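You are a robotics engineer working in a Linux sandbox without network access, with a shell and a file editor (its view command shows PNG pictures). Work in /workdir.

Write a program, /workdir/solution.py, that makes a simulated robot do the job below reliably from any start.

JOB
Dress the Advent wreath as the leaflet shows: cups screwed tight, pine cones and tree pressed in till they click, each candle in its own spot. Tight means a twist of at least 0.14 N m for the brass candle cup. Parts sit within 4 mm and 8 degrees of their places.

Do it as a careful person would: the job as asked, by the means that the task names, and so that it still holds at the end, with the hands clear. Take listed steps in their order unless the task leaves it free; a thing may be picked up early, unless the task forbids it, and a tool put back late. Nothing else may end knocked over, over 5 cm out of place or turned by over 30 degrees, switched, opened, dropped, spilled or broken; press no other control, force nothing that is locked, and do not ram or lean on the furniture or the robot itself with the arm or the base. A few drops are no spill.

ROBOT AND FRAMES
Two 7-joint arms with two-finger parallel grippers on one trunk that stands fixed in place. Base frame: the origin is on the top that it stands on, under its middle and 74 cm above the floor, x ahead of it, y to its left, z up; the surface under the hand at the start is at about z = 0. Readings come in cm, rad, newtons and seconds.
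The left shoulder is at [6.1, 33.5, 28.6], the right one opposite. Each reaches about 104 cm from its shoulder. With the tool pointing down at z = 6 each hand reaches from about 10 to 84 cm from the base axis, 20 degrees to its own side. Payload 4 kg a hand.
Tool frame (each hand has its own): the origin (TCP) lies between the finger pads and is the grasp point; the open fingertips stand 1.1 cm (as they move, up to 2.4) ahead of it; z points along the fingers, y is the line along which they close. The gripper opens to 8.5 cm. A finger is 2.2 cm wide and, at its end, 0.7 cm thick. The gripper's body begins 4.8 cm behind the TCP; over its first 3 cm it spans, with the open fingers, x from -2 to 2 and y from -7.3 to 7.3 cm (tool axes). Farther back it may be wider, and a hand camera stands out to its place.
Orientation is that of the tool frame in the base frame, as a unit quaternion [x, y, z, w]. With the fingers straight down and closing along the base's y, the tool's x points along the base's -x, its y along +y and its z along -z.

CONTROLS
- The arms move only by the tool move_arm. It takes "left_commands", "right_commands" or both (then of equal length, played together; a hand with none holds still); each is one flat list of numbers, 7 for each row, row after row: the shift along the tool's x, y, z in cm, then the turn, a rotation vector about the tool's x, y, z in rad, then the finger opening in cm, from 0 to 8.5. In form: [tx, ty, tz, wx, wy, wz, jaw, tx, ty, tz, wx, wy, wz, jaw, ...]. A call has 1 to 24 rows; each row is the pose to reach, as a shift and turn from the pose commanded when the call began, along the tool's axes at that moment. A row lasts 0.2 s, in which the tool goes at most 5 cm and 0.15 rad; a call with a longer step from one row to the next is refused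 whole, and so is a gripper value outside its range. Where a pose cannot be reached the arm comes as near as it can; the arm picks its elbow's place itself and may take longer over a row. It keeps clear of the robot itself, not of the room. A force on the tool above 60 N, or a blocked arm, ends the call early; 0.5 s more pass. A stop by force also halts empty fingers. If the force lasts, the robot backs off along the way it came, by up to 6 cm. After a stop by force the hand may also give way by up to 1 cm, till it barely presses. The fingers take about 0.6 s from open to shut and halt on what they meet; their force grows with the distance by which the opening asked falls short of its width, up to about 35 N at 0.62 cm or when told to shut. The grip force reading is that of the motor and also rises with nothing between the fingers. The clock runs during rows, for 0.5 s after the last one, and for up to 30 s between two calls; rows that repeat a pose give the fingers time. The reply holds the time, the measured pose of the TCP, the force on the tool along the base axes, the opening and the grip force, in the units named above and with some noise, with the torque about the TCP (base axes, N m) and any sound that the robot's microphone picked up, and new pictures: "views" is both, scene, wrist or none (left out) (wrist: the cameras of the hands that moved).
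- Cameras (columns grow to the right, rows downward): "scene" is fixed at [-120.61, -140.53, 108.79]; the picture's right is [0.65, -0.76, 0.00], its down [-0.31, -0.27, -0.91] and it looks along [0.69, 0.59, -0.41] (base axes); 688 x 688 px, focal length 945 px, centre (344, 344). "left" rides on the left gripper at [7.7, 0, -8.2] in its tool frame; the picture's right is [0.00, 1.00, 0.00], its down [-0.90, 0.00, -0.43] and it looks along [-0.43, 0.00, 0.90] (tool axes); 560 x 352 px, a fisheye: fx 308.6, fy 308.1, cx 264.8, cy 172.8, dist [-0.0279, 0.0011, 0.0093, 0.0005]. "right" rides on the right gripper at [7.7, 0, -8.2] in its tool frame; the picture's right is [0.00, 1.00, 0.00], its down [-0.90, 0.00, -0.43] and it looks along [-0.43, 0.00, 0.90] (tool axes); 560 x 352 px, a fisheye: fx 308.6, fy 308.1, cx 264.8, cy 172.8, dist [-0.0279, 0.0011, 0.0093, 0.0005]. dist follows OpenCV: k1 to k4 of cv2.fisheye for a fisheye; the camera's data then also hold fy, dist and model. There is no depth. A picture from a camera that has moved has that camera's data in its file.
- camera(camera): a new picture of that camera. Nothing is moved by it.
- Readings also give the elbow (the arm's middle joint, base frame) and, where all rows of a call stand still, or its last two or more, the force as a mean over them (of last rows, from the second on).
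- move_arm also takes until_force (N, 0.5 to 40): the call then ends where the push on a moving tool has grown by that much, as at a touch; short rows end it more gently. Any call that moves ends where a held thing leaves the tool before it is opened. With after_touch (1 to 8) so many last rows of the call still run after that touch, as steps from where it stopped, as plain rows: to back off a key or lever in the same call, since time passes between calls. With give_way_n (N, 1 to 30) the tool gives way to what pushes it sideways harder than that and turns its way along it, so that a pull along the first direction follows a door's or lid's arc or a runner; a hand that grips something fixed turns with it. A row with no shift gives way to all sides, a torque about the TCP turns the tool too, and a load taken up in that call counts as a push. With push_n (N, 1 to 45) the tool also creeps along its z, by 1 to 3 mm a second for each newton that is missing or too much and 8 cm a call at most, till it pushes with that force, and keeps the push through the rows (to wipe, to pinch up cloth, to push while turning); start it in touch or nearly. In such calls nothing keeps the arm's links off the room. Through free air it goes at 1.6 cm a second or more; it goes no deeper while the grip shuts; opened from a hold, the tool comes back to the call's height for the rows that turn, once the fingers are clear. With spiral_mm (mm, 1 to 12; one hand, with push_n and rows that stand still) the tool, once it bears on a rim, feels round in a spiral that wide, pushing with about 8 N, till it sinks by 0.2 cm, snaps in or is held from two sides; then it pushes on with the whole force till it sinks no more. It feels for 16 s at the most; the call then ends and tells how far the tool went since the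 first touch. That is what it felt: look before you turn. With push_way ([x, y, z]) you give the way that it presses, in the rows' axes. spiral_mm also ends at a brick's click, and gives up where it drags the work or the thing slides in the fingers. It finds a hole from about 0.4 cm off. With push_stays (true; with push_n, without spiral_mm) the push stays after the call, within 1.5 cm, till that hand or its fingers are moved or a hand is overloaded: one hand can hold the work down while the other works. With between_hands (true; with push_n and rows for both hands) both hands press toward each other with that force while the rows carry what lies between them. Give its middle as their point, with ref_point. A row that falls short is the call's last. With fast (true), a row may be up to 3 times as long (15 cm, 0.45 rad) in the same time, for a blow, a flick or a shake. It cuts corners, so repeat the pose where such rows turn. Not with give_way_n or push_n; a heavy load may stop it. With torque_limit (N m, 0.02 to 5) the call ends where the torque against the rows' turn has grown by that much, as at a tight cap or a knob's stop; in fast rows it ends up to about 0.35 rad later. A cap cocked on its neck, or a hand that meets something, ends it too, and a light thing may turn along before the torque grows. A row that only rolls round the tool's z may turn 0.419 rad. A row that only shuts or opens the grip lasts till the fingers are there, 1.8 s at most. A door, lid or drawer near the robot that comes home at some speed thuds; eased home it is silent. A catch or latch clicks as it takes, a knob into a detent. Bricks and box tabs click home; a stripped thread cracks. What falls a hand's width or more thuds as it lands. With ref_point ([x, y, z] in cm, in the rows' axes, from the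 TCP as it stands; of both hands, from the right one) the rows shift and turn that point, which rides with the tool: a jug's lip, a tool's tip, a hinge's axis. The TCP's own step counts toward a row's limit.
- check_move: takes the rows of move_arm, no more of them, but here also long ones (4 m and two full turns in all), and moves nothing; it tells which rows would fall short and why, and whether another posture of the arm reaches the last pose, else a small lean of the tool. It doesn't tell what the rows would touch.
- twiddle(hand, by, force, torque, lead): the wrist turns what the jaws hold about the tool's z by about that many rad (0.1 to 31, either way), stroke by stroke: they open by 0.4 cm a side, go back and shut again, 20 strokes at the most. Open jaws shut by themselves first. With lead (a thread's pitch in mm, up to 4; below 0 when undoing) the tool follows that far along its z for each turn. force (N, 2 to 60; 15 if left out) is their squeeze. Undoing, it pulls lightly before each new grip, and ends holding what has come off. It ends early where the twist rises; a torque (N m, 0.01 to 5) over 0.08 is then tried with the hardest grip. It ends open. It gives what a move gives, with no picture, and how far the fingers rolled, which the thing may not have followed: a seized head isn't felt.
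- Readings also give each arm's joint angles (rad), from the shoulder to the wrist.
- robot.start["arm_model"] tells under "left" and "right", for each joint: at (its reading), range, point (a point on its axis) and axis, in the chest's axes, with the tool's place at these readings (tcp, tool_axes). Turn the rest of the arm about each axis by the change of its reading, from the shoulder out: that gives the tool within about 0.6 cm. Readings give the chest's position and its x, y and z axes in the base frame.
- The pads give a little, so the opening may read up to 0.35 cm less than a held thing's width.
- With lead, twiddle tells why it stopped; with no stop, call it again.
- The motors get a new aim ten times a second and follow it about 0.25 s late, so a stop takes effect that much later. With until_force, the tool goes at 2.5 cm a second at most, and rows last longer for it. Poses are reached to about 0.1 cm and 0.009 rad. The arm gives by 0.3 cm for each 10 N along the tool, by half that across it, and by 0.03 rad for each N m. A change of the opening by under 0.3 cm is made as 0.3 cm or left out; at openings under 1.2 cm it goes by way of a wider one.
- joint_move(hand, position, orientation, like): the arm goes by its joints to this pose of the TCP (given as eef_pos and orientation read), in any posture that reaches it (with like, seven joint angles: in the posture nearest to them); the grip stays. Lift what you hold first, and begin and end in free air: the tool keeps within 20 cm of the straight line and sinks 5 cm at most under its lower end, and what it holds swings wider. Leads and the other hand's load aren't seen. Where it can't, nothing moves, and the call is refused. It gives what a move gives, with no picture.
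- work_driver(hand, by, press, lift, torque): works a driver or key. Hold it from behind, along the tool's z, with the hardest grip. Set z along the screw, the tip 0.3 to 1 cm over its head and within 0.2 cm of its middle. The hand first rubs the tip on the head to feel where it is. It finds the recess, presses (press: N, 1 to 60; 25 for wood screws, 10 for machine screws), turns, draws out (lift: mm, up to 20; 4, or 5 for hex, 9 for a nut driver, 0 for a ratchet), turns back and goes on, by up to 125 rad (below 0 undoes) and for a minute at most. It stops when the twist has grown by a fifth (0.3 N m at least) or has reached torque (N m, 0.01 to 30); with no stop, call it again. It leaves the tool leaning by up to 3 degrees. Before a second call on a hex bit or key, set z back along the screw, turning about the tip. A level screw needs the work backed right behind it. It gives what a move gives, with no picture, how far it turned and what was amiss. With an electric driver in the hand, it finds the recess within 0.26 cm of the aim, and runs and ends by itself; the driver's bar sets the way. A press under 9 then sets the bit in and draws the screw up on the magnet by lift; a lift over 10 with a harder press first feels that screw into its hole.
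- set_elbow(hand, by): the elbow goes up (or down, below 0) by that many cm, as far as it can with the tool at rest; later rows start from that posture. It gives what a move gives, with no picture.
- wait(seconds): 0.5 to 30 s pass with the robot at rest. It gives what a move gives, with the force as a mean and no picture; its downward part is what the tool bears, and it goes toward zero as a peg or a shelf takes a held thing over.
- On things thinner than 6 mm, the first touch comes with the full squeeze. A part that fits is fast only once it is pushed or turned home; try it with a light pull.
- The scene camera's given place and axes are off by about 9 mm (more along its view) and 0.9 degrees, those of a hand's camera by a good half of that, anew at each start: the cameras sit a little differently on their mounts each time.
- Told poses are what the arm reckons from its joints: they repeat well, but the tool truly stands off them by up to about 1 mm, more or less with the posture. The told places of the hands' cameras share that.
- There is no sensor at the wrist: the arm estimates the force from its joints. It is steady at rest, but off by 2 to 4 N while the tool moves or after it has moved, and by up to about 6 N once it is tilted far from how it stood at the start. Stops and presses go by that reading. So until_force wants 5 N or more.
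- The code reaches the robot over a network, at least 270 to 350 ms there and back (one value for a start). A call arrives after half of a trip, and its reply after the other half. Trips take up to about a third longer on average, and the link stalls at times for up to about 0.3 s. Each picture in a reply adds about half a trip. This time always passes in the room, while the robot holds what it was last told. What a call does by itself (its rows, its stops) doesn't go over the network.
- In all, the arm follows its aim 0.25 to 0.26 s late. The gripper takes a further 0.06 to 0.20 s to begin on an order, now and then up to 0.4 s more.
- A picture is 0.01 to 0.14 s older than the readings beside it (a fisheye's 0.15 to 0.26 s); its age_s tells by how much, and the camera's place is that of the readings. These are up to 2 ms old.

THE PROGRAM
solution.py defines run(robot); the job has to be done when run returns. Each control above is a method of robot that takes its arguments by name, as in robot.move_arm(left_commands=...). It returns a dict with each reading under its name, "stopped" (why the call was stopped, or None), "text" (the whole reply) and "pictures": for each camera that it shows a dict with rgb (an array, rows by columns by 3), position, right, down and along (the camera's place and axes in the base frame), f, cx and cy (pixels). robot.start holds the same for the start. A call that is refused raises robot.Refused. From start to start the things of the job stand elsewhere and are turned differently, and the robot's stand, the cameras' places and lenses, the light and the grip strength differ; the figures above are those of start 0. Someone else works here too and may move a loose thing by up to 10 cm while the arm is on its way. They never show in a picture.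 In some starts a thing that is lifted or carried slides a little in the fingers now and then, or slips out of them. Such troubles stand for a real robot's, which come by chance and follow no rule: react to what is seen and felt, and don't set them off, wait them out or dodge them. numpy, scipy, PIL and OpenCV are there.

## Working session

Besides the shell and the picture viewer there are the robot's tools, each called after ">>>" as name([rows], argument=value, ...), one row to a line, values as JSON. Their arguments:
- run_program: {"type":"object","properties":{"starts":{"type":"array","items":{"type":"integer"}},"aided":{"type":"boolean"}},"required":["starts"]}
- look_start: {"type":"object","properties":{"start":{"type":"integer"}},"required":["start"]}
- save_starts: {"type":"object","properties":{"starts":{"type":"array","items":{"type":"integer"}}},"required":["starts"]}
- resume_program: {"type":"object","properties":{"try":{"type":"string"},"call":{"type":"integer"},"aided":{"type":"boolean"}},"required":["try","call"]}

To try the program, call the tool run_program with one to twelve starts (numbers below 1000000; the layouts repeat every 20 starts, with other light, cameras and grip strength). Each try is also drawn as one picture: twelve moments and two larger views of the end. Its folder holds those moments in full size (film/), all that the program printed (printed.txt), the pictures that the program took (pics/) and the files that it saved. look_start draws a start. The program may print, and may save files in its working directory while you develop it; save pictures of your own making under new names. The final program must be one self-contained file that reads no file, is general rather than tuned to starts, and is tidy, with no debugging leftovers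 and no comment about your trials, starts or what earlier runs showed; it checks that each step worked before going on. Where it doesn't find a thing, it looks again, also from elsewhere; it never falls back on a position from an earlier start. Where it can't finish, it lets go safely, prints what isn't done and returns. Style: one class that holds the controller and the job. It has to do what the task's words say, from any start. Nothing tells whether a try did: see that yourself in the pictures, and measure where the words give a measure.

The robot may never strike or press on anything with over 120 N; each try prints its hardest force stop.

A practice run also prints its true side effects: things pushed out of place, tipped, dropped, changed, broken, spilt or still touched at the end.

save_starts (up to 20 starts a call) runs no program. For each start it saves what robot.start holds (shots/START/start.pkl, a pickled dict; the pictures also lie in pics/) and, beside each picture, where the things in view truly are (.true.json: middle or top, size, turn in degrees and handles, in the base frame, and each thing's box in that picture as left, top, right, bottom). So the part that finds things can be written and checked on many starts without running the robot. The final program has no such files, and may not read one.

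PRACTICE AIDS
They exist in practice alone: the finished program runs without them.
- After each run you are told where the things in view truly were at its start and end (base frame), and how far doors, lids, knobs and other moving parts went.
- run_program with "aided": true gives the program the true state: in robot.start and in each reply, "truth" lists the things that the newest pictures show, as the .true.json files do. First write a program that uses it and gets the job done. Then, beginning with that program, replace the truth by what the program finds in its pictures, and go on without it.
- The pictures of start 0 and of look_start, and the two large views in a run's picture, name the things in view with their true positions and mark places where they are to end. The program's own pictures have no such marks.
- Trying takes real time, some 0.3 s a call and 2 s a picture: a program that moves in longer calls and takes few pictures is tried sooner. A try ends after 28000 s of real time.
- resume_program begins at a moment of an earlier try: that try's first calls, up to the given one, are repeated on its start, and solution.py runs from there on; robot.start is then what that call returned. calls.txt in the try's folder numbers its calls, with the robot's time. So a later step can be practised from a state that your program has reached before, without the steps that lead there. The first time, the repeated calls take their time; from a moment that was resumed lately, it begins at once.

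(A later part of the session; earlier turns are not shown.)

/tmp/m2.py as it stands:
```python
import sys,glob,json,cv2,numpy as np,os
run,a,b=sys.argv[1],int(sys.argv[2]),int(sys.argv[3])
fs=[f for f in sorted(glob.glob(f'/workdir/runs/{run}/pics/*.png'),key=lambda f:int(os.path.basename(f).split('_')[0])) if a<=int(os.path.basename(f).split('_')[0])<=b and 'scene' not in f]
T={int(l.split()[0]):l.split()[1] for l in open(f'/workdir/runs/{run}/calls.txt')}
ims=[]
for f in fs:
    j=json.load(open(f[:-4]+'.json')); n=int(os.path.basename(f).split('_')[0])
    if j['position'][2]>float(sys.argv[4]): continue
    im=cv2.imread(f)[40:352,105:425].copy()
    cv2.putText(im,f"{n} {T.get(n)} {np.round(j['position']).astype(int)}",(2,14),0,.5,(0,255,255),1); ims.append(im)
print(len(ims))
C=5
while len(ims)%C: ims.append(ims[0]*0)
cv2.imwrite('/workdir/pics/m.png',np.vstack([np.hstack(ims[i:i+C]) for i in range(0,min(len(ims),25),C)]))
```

```bash
cd /workdir && python3 /tmp/m2.py 036_start2184 200 335 60 && cp pics/m.png pics/m2184.png; python3 /tmp/m2.py 036_start2237 640 812 60 && cp pics/m.png pics/m2237.png; sed -n 1360,1457p solution.py; sed -n 596,660p runs/036_start2237/calls.txt | tr '\n' ';'
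```

```text
26
34
        if not tight:
            raise RuntimeError("the cup did not run down its thread")

    def click_in(self, hand, angle):
        """Push the part home in the grip, and if it does not click, with shut fingers on its top."""
        part = self.held[hand]
        if "snap" not in self.heard:
            self.press(hand, 17, 6)
        self.release(hand)
        if "snap" in self.heard:
            return
        top = self.spot(angle, HOME[part.kind] + OUTLINE[part.kind][-1][0])
        if self.touch_top(hand, top, self.obstacles(but=part)):
            on_top = top + fingertip(0) * UP
            for force in (20, 30, 44):
                if "snap" in self.heard or self.press(hand, force, 6) or not self.arrived(hand, on_top, 1.5):
                    break
        self.shift(hand, 4 * UP, step=2.0)
        if "snap" not in self.heard:
            raise RuntimeError(f"the {name_of(part.kind)} did not click")

    def push_down(self, hand):
        """Push the candle to the bottom of its cup."""
        part = self.held[hand]
        for force in (8, 15):
            self.press(hand, force, 6)
            if self.follow_held(hand)[2] < HOME[part.kind] + .4:
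                self.release(hand)
                return
        self.shift(hand, 3 * UP, step=1.0)
        raise RuntimeError(f"the {name_of(part.kind)} did not go down in its cup")

    def install(self, kind, angle):
        hand = self.fetch(kind, angle)
        part = self.held[hand]
        self.insert(hand, lambda: self.sight_seat(hand, angle))
        if kind == "cup":
            self.screw_tight(hand)
        elif kind in CANDLES:
            self.push_down(hand)
        else:
            self.click_in(hand, angle)
        part.step, part.sunk = (kind, angle), MOUTH[kind] - HOME[kind]
        self.set_wreath(self.wreath)
        view = self.look(hand)
        self.track_wreath([view], .4)
        if kind in CANDLES and not self.stands_home(part, [view]):
            part.step = None
            raise RuntimeError(f"the {name_of(kind)} is not to be seen in its cup")

    def stands_home(self, part, views):
        seen = new_part(part.kind, part.foot, UP, part.sunk)
        score, twist = self.fit([seen], views, TWISTS[:5] * np.c_[[.1, .1, .3, .05, .05]], part.foot, .4)
        return score > .12 and abs(twist[2]) < .7 and lean_of(seen) < .2

    def to_do(self):
        return [step for step in STEPS if all(part.step != step for part in self.parts)]

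    def let_go(self):
        """Put what a hand holds back where it was taken from, and lift the hands clear."""
        for hand in HANDS:
            if self.held[hand]:
                try:
                    self.set_down(hand, self.held[hand].origin)
                except (RuntimeError, self.robot.Refused):
                    if self.held[hand]:
                        self.move(hand, above(self.pose(hand), -self.pose(hand)[2]), step=.4, until_force=6)
                        self.release(hand)
            self.rise_to(hand, 22)

    def run(self):
        """Look round and do what is left to do, till a look finds all done."""
        for hand in HANDS:
            self.rise_to(hand, 33)
            self.swing(hand, self.posture(hand, self.mirrored(hand, SURVEY[0])))
        for count in range(12):
            try:
                self.survey(count)
                if not self.to_do():
                    break
                for step in self.to_do():
                    self.install(*step)
            except (RuntimeError, ValueError, self.robot.Refused) as trouble:
                print("Looking again:", trouble)
                self.let_go()
        for hand in HANDS:
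            try:
                self.park(hand)
            except (RuntimeError, self.robot.Refused):
                self.rise_to(hand, 30)
        if self.to_do():
            print("Not done:", ", ".join(name_of(kind) for kind, _ in self.to_do()))
        else:
            print("The wreath is dressed.")


def run(robot):
    WreathJob(robot).run()
596 1455.0 s joint_move;597 1457.1 s joint_move;598 1459.1 s joint_move;599 1461.3 s joint_move;600 1463.6 s move_arm;601 1464.0 s camera;602 1467.6 s move_arm;603 1468.0 s camera;604 1469.2 s move_arm;605 1470.3 s move_arm;606 1471.4 s move_arm;607 1472.8 s move_arm;608 1473.9 s move_arm;609 1475.0 s move_arm;610 1476.0 s move_arm;611 1477.3 s move_arm;612 1478.4 s move_arm;613 1480.6 s move_arm;614 1482.5 s joint_move;615 1484.4 s joint_move;616 1485.9 s move_arm;617 1486.2 s camera;618 1488.3 s move_arm;619 1488.7 s camera;620 1489.9 s move_arm;621 1491.0 s move_arm;622 1492.1 s move_arm;623 1493.2 s move_arm;624 1497.5 s move_arm;625 1499.6 s move_arm;626 1501.7 s move_arm;627 1503.2 s move_arm;628 1505.1 s move_arm;629 1507.1 s joint_move;630 1509.1 s joint_move;631 1511.2 s move_arm;632 1515.3 s move_arm;633 1517.1 s move_arm;634 1518.6 s move_arm;635 1519.8 s move_arm;636 1521.5 s move_arm;637 1523.7 s joint_move;638 1525.7 s joint_move;639 1527.8 s joint_move;640 1529.8 s joint_move;641 1531.8 s joint_move;642 1532.9 s move_arm;643 1535.0 s move_arm;644 1536.8 s joint_move;645 1538.6 s joint_move;646 1540.5 s joint_move;647 1540.9 s camera;648 1543.2 s joint_move;649 1545.4 s joint_move;650 1545.8 s camera;651 1549.5 s joint_move;652 1550.0 s camera;653 1552.0 s joint_move;654 1554.3 s joint_move;655 1554.6 s camera;656 1556.5 s joint_move;657 1556.9 s camera;658 1560.8 s joint_move;659 1564.3 s joint_move;660 1564.7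 s camera;
```

View /workdir/pics/m2184.png

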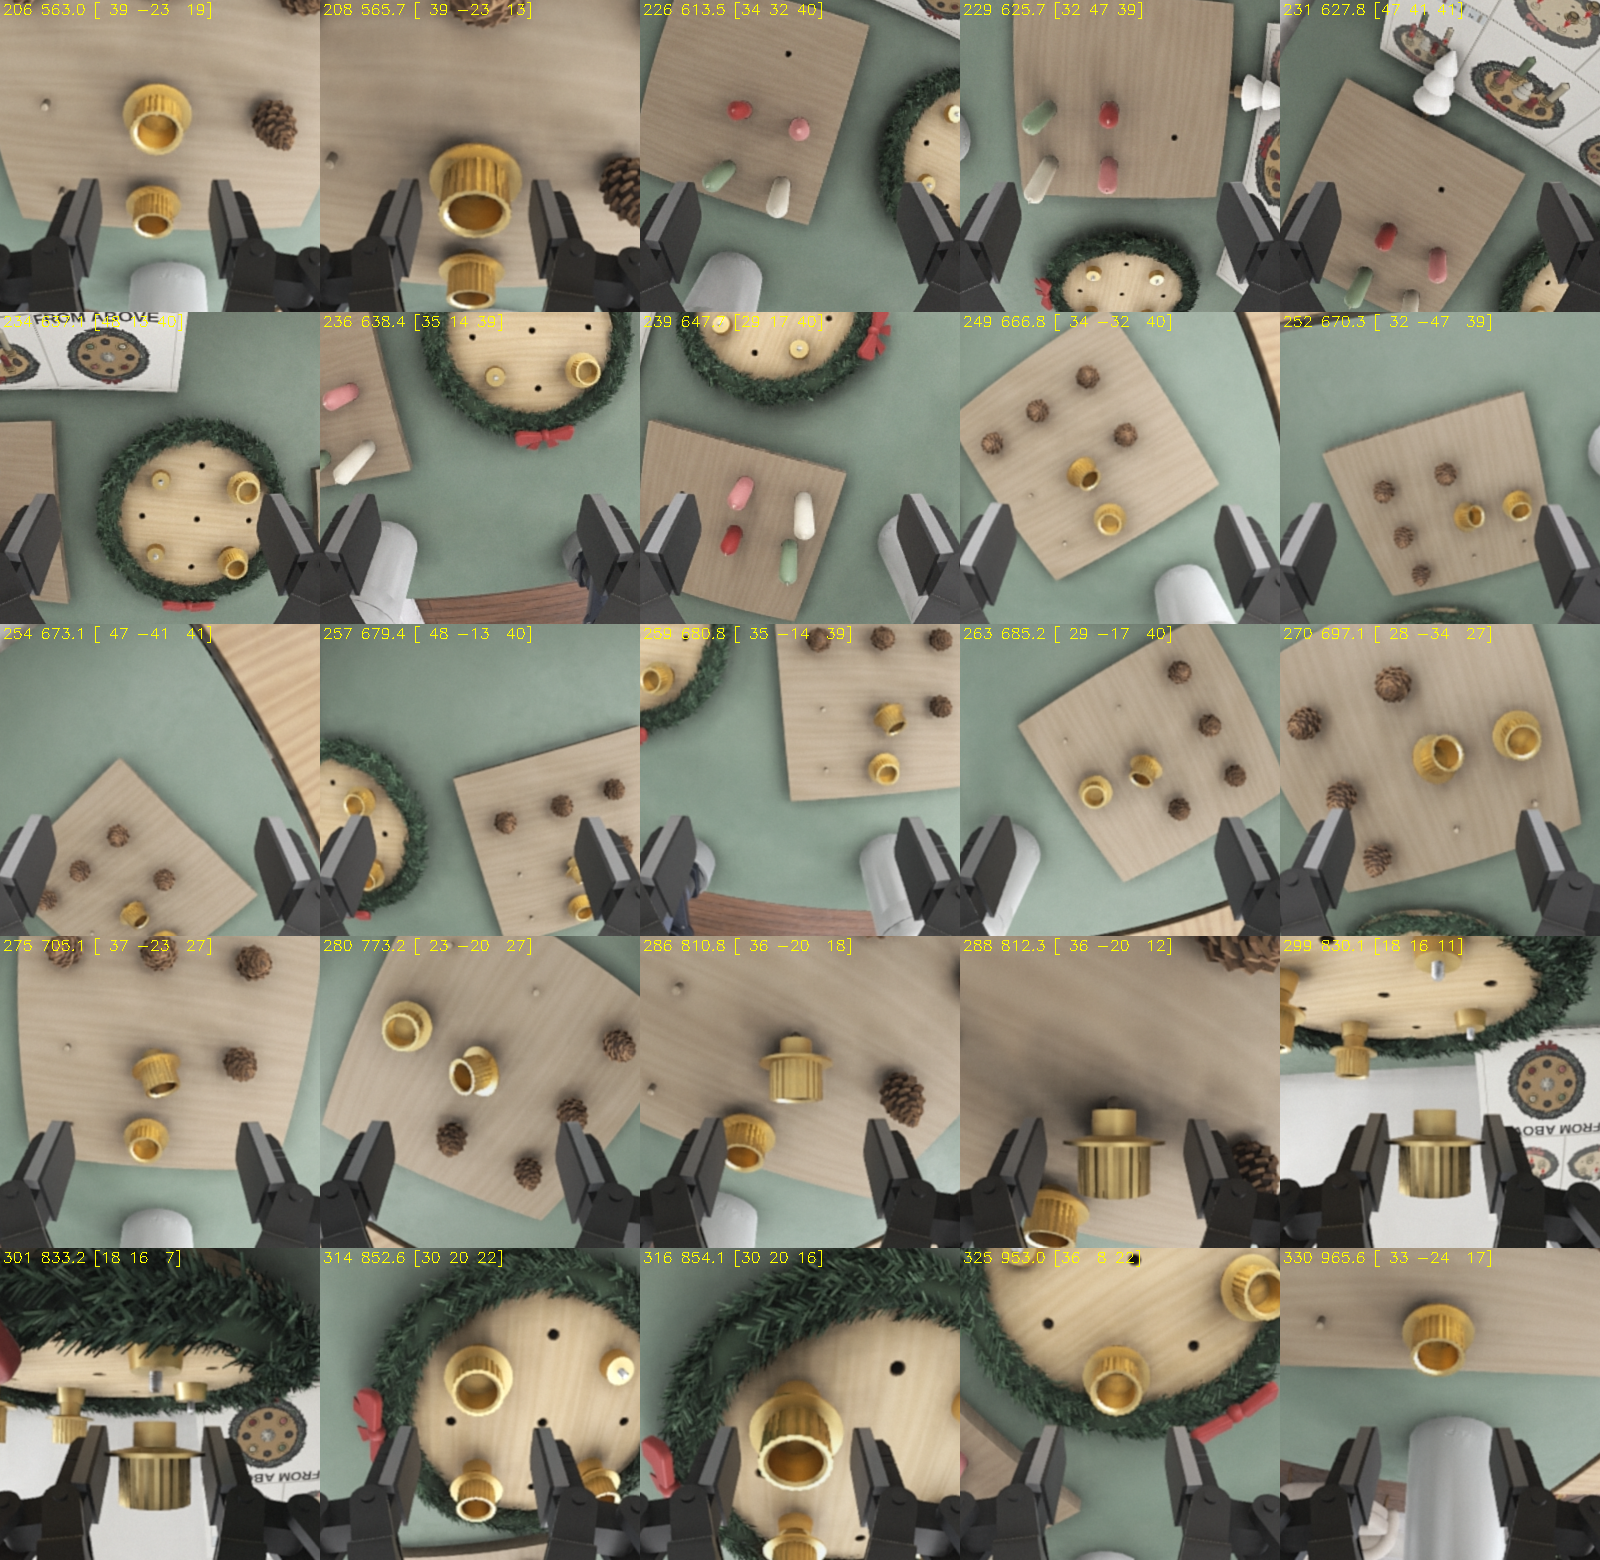

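View /workdir/pics/m2237.png

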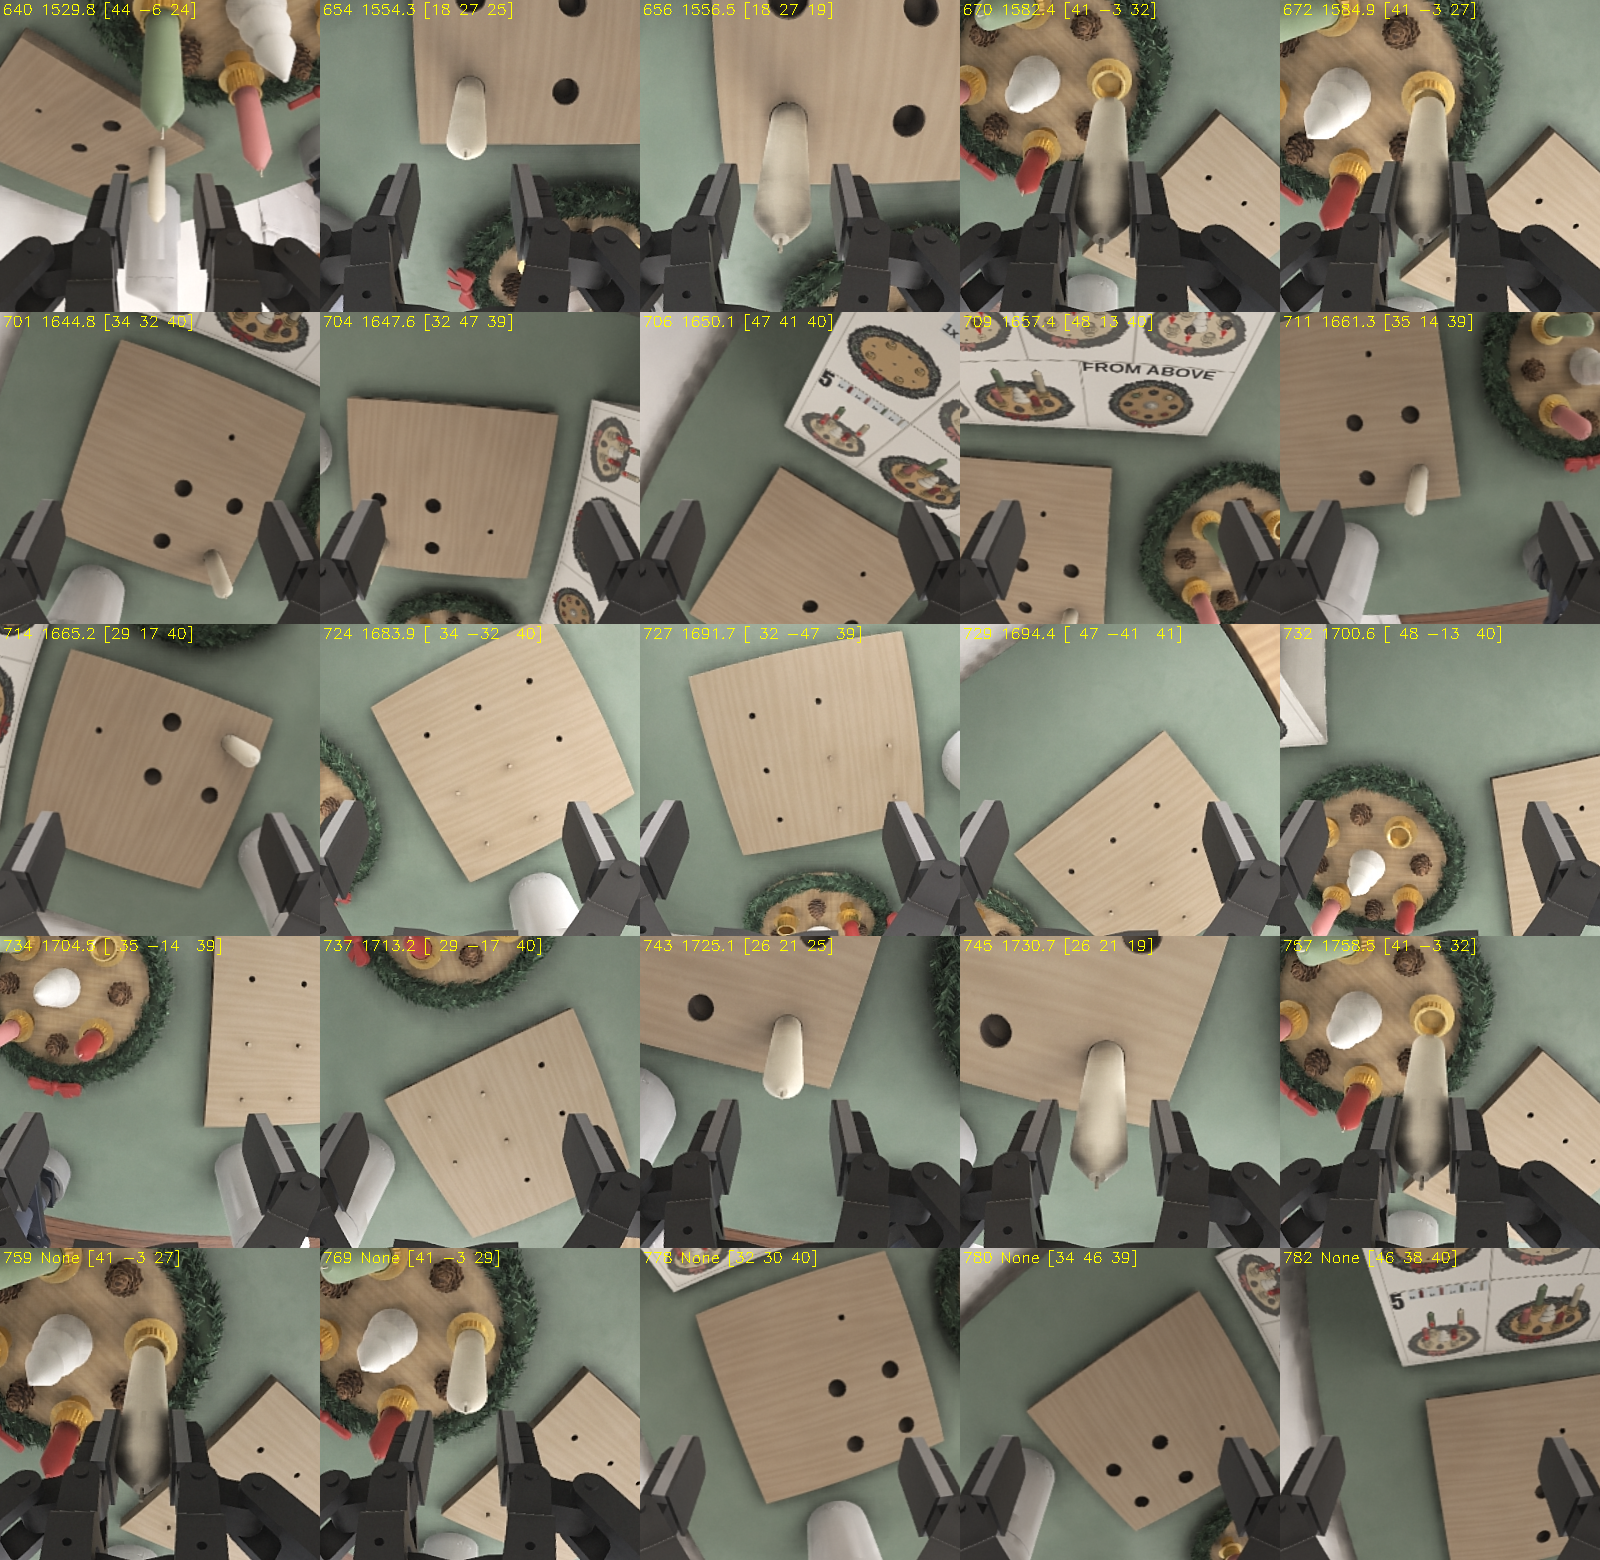

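```bash
cd /workdir && python3 /tmp/m2.py 036_start2184 0 200 90 && cp pics/m.png pics/m2184a.png; python3 /tmp/m2.py 036_start2184 372 470 90 && cp pics/m.png pics/m2184b.png; ls runs/036_start2184/film; python3 - <<'E'
import cv2,glob,numpy as np
fs=sorted(glob.glob('/workdir/runs/036_start2184/film/*'))
ims=[]
for f in fs:
    im=cv2.imread(f)
    if im is None or im.shape[0]!=im.shape[1]: continue
    s=im.shape[0]/688
    c=im[int(130*s):int(450*s),int(60*s):int(380*s)]
    c=cv2.resize(c,(400,400)); cv2.putText(c,f.split('/')[-1],(2,14),0,.5,(0,0,255),1); ims.append(c)
while len(ims)%4: ims.append(ims[0]*0)
cv2.imwrite('/workdir/pics/f2184.png',np.vstack([np.hstack(ims[i:i+4]) for i in range(0,len(ims),4)]))
E
```

```text
34
14
00_0s.png
01_41s.png
02_83s.png
03_123s.png
04_180s.png
05_333s.png
06_530s.png
07_773s.png
08_1084s.png
09_1267s.png
10_1483s.png
11_1677s.pngTraceback (most recent call last):
  File "<stdin>", line 11, in <module>
    return _nx.concatenate(arrs, 0, dtype=dtype, casting=casting)
           ~~~~~~~~~~~~~~~^^^^^^^^^^^^^^^^^^^^^^^^^^^^^^^^^^^^^^^
ValueError: need at least one array to concatenate
```

View /workdir/pics/m2184a.png

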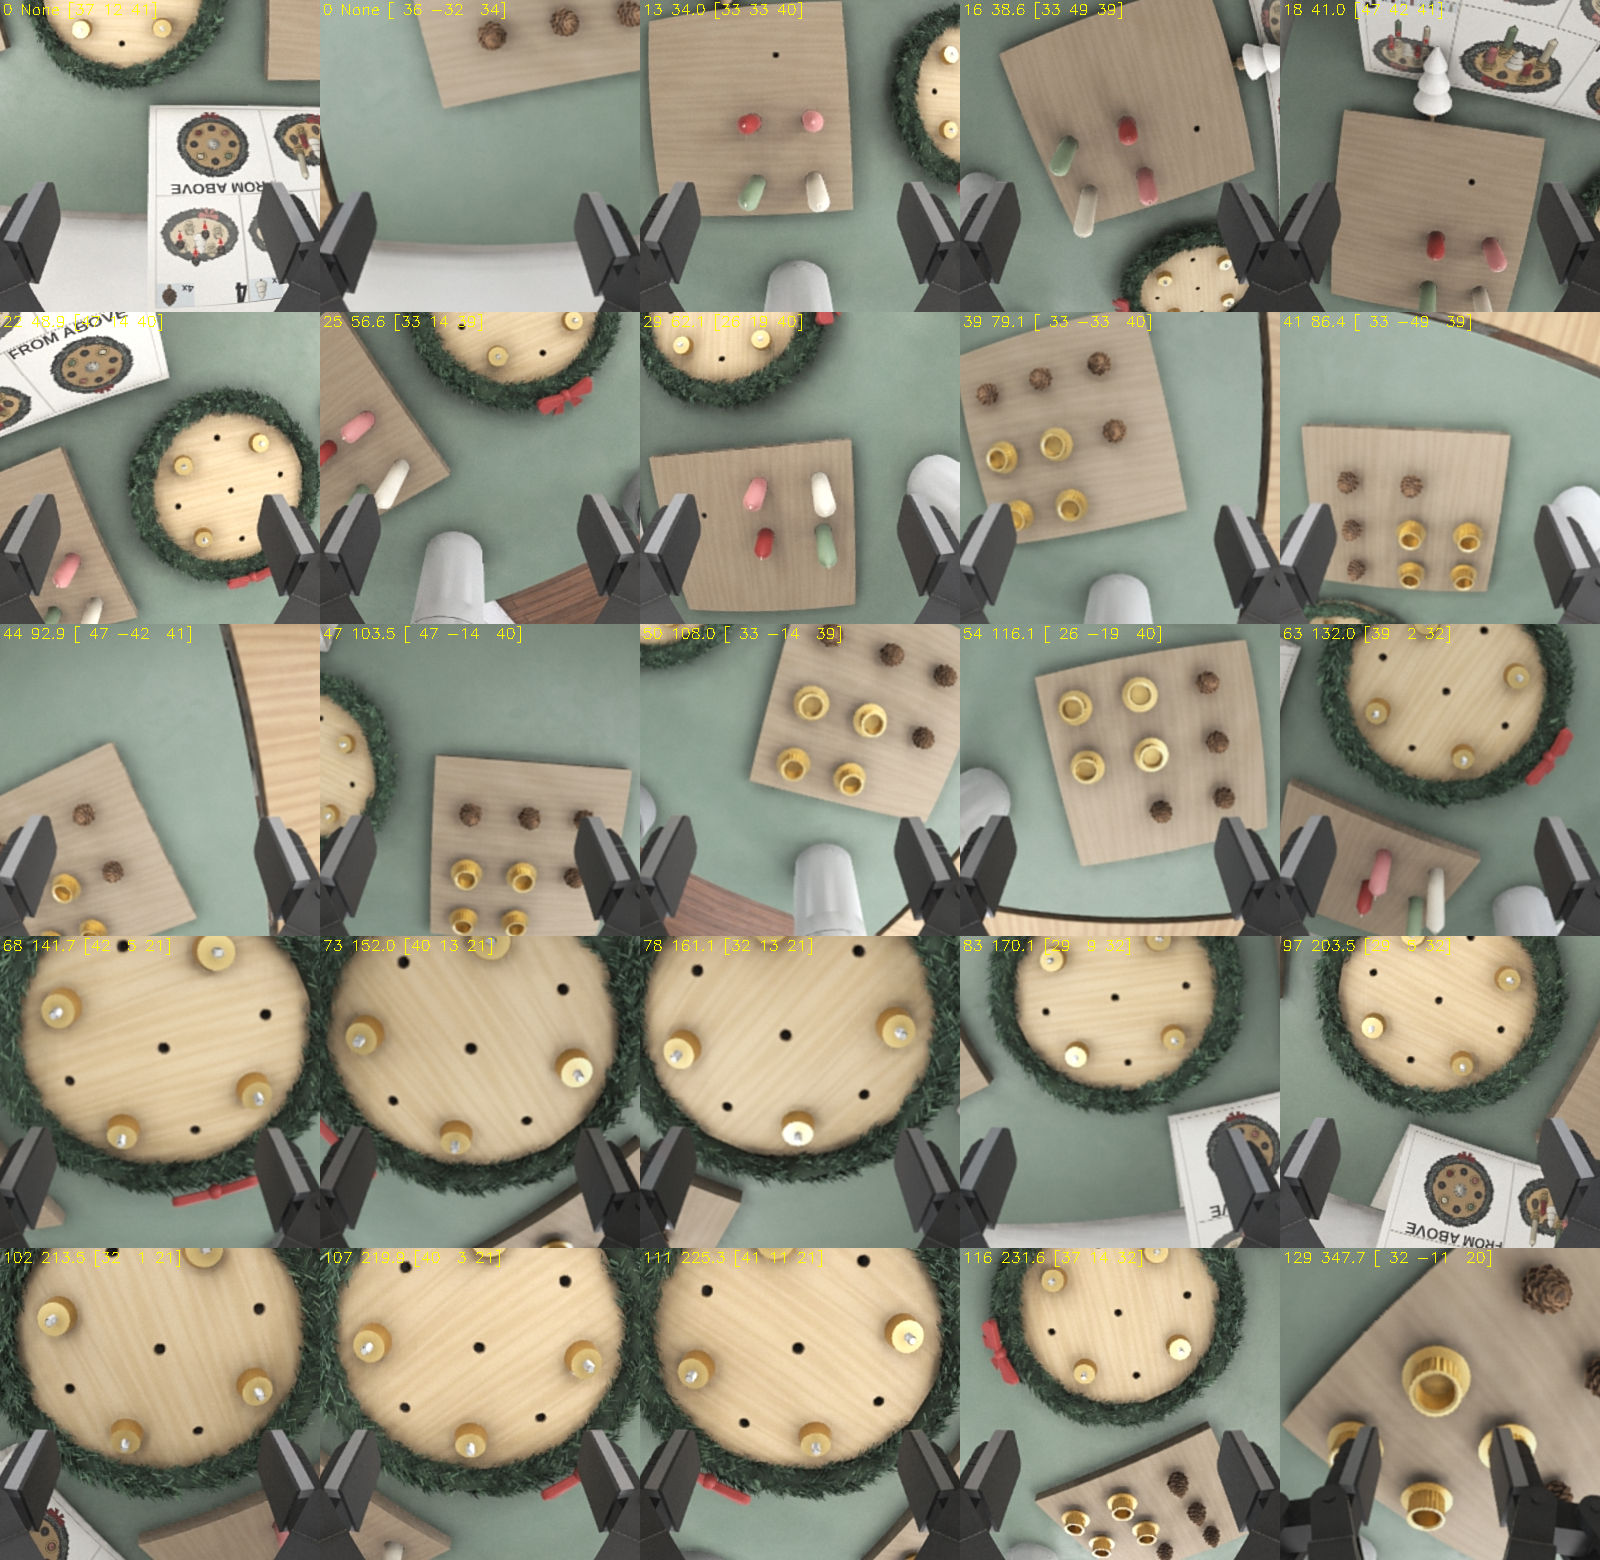

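View /workdir/pics/f2184.png

```text
The path /workdir/pics/f2184.png does not exist. Please provide a valid path.
```

View /workdir/pics/m2184b.png

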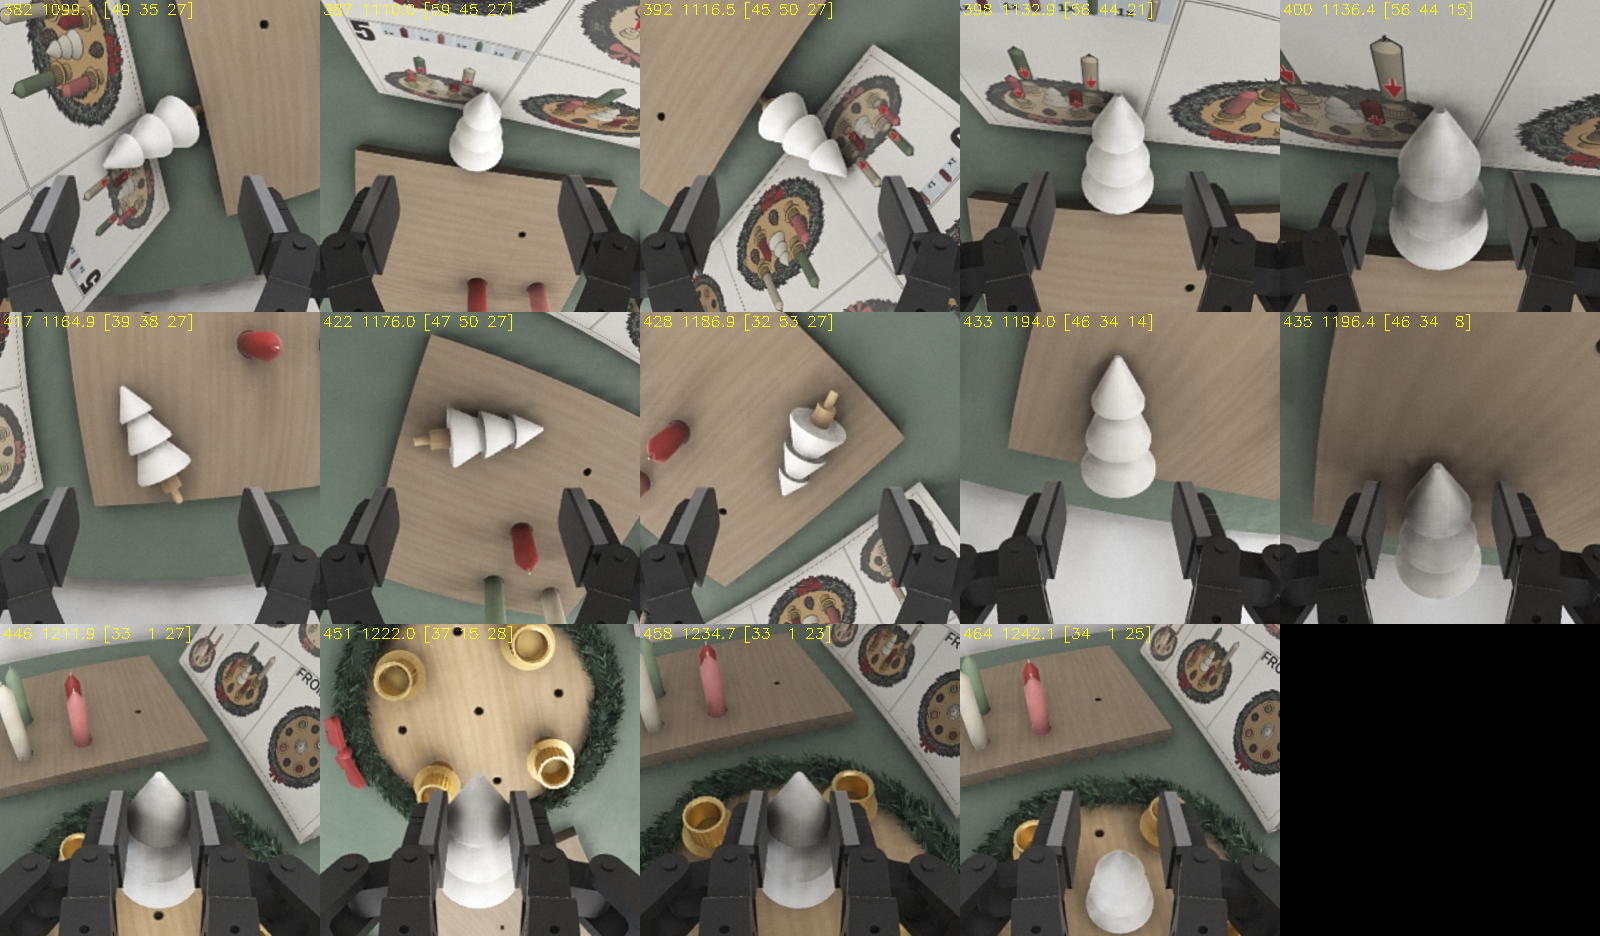

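```bash
cd /workdir && python3 - <<'E'
import cv2,glob,numpy as np
fs=['/workdir/runs/036_start2184/pics/000_scene.png']+sorted(glob.glob('/workdir/runs/036_start2184/film/*'))[:3]
ims=[]
for f in fs:
    im=cv2.imread(f); print(f,im.shape)
    h=im.shape[0]; im=cv2.resize(im,(int(im.shape[1]*688/h),688))
    im=cv2.copyMakeBorder(im,0,0,0,max(0,1000-im.shape[1]),0)[:,:1000]
    cv2.putText(im,f.split('/')[-1],(2,14),0,.5,(0,0,255),1); ims.append(im)
cv2.imwrite('/workdir/pics/f2184.png',np.vstack([np.hstack(ims[:2]),np.hstack(ims[2:])]))
E
for d in runs/036_start*; do echo "$d: $(cat $d/printed.txt | tr '\n' '|')"; cmp $d/solution.py solution.py; done; sed -n 1,20p runs/036_start2184/calls.txt | tr '\n' ';'
```

```text
/workdir/runs/036_start2184/pics/000_scene.png (688, 688, 3)
/workdir/runs/036_start2184/film/00_0s.png (400, 640, 3)
/workdir/runs/036_start2184/film/01_41s.png (400, 640, 3)
/workdir/runs/036_start2184/film/02_83s.png (400, 640, 3)
runs/036_start2003: The wreath is dressed.|
runs/036_start2026: The wreath is dressed.|
runs/036_start2048: The wreath is dressed.|
runs/036_start2069: The wreath is dressed.|
runs/036_start2090: The wreath is dressed.|
runs/036_start2113: The wreath is dressed.|
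runs/036_start2135: The wreath is dressed.|
runs/036_start2158: The wreath is dressed.|
runs/036_start2160: The wreath is dressed.|
runs/036_start2184: Looking again: a part slipped out of the right hand|The wreath is dressed.|
runs/036_start2214: The wreath is dressed.|
runs/036_start2237: Looking again: the cream candle did not go down in its cup|The wreath is dressed.|
1 8.0 s joint_move;2 9.2 s move_arm;3 17.0 s joint_move;4 18.0 s move_arm;5 19.7 s joint_move;6 21.4 s joint_move;7 22.5 s move_arm;8 23.5 s move_arm;9 24.5 s joint_move;10 24.8 s camera;11 29.3 s joint_move;12 29.6 s camera;13 34.0 s joint_move;14 34.3 s camera;15 36.4 s joint_move;16 38.6 s joint_move;17 39.0 s camera;18 41.0 s joint_move;19 41.3 s camera;20 45.0 s joint_move;
```

View /workdir/pics/f2184.png

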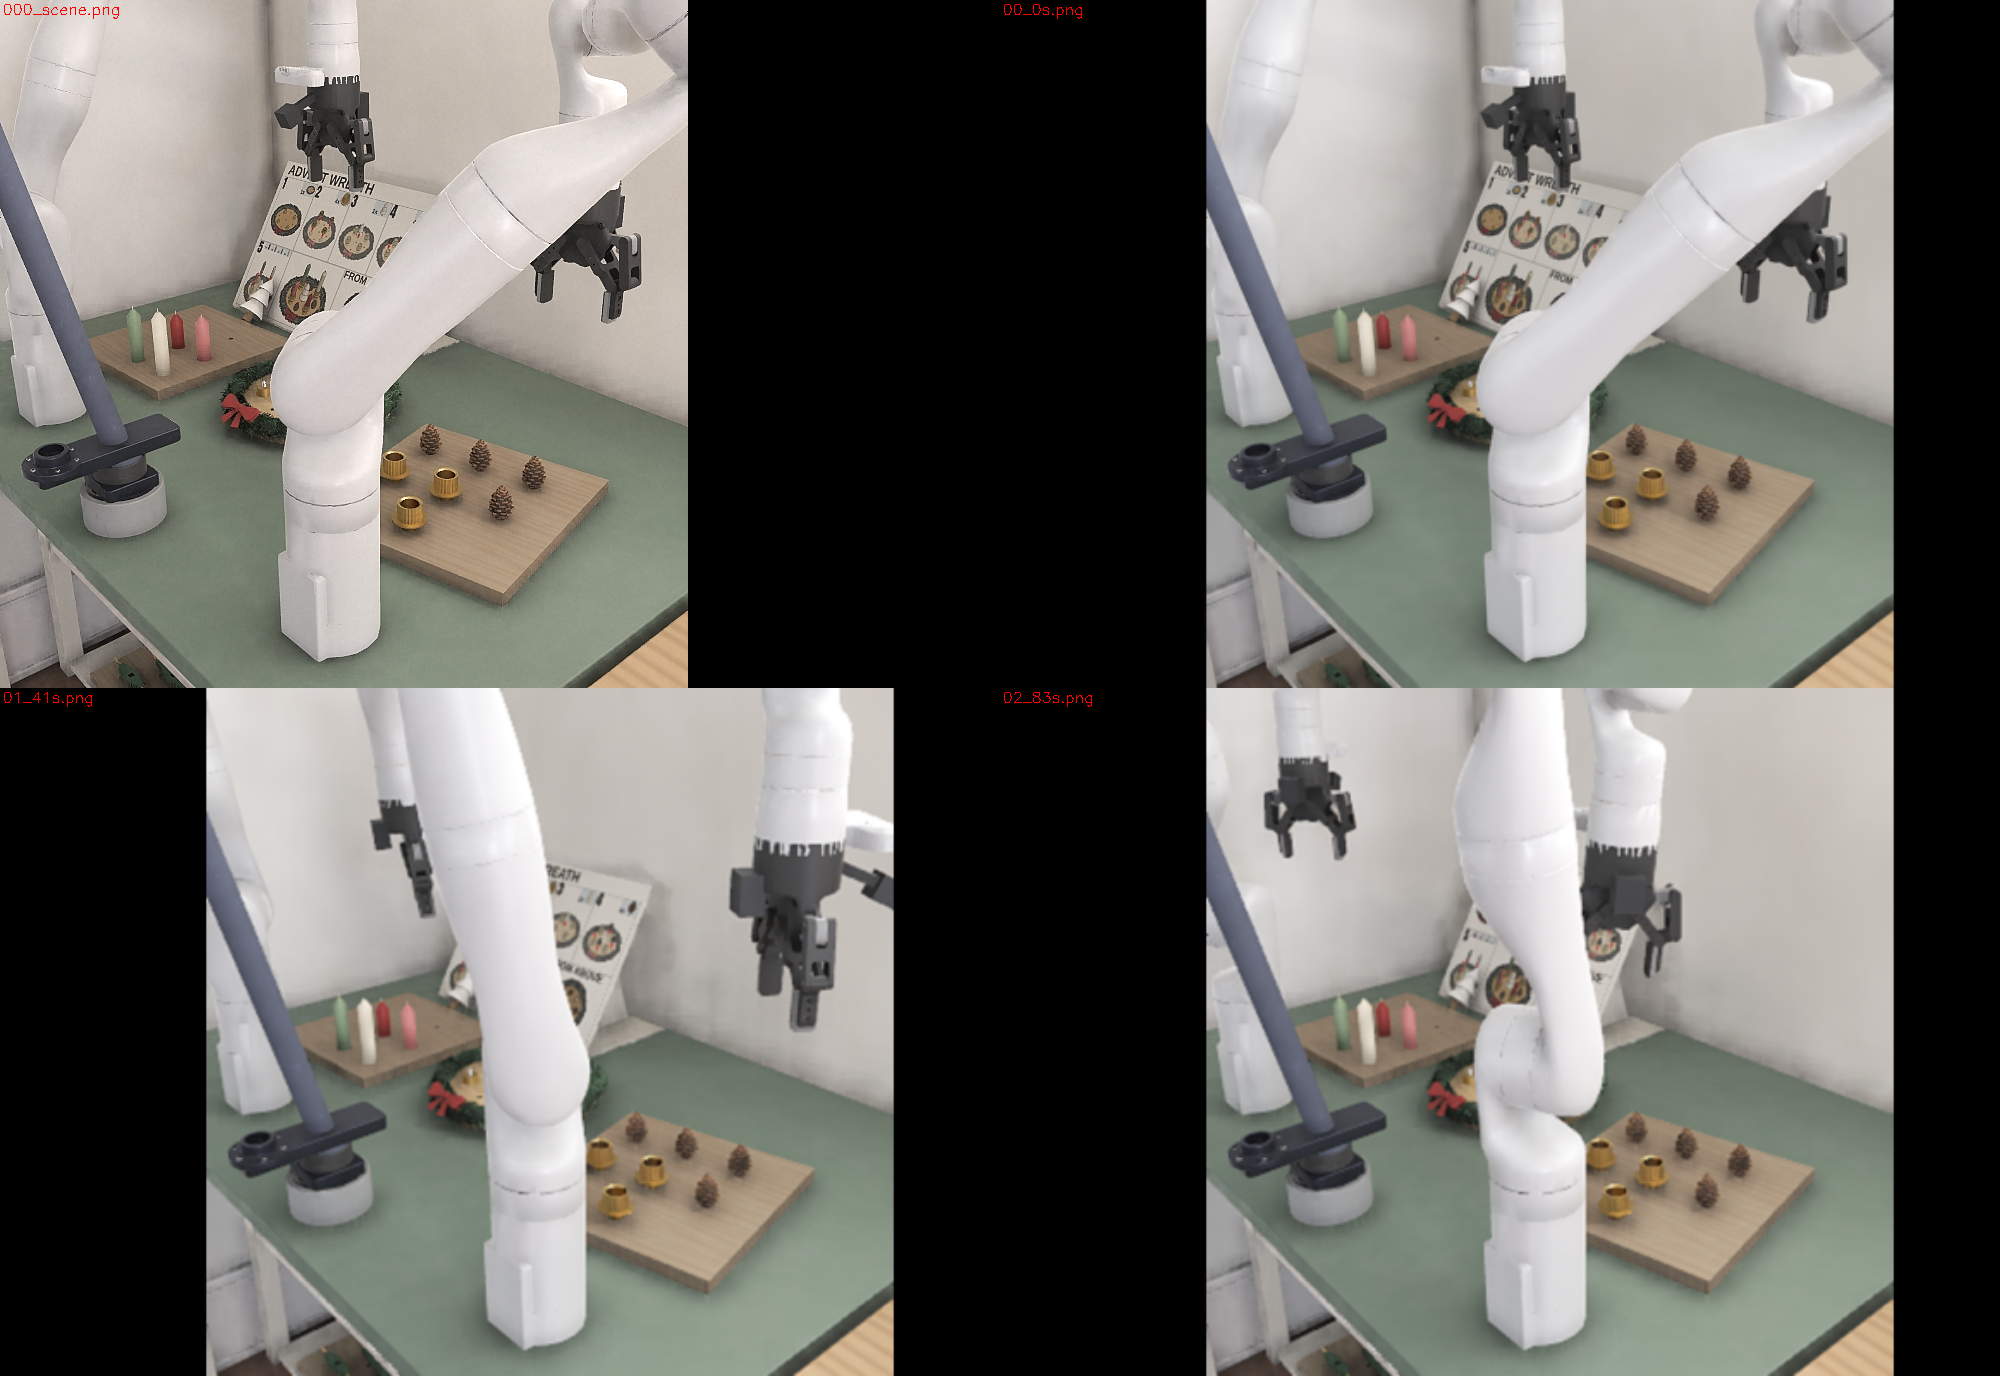

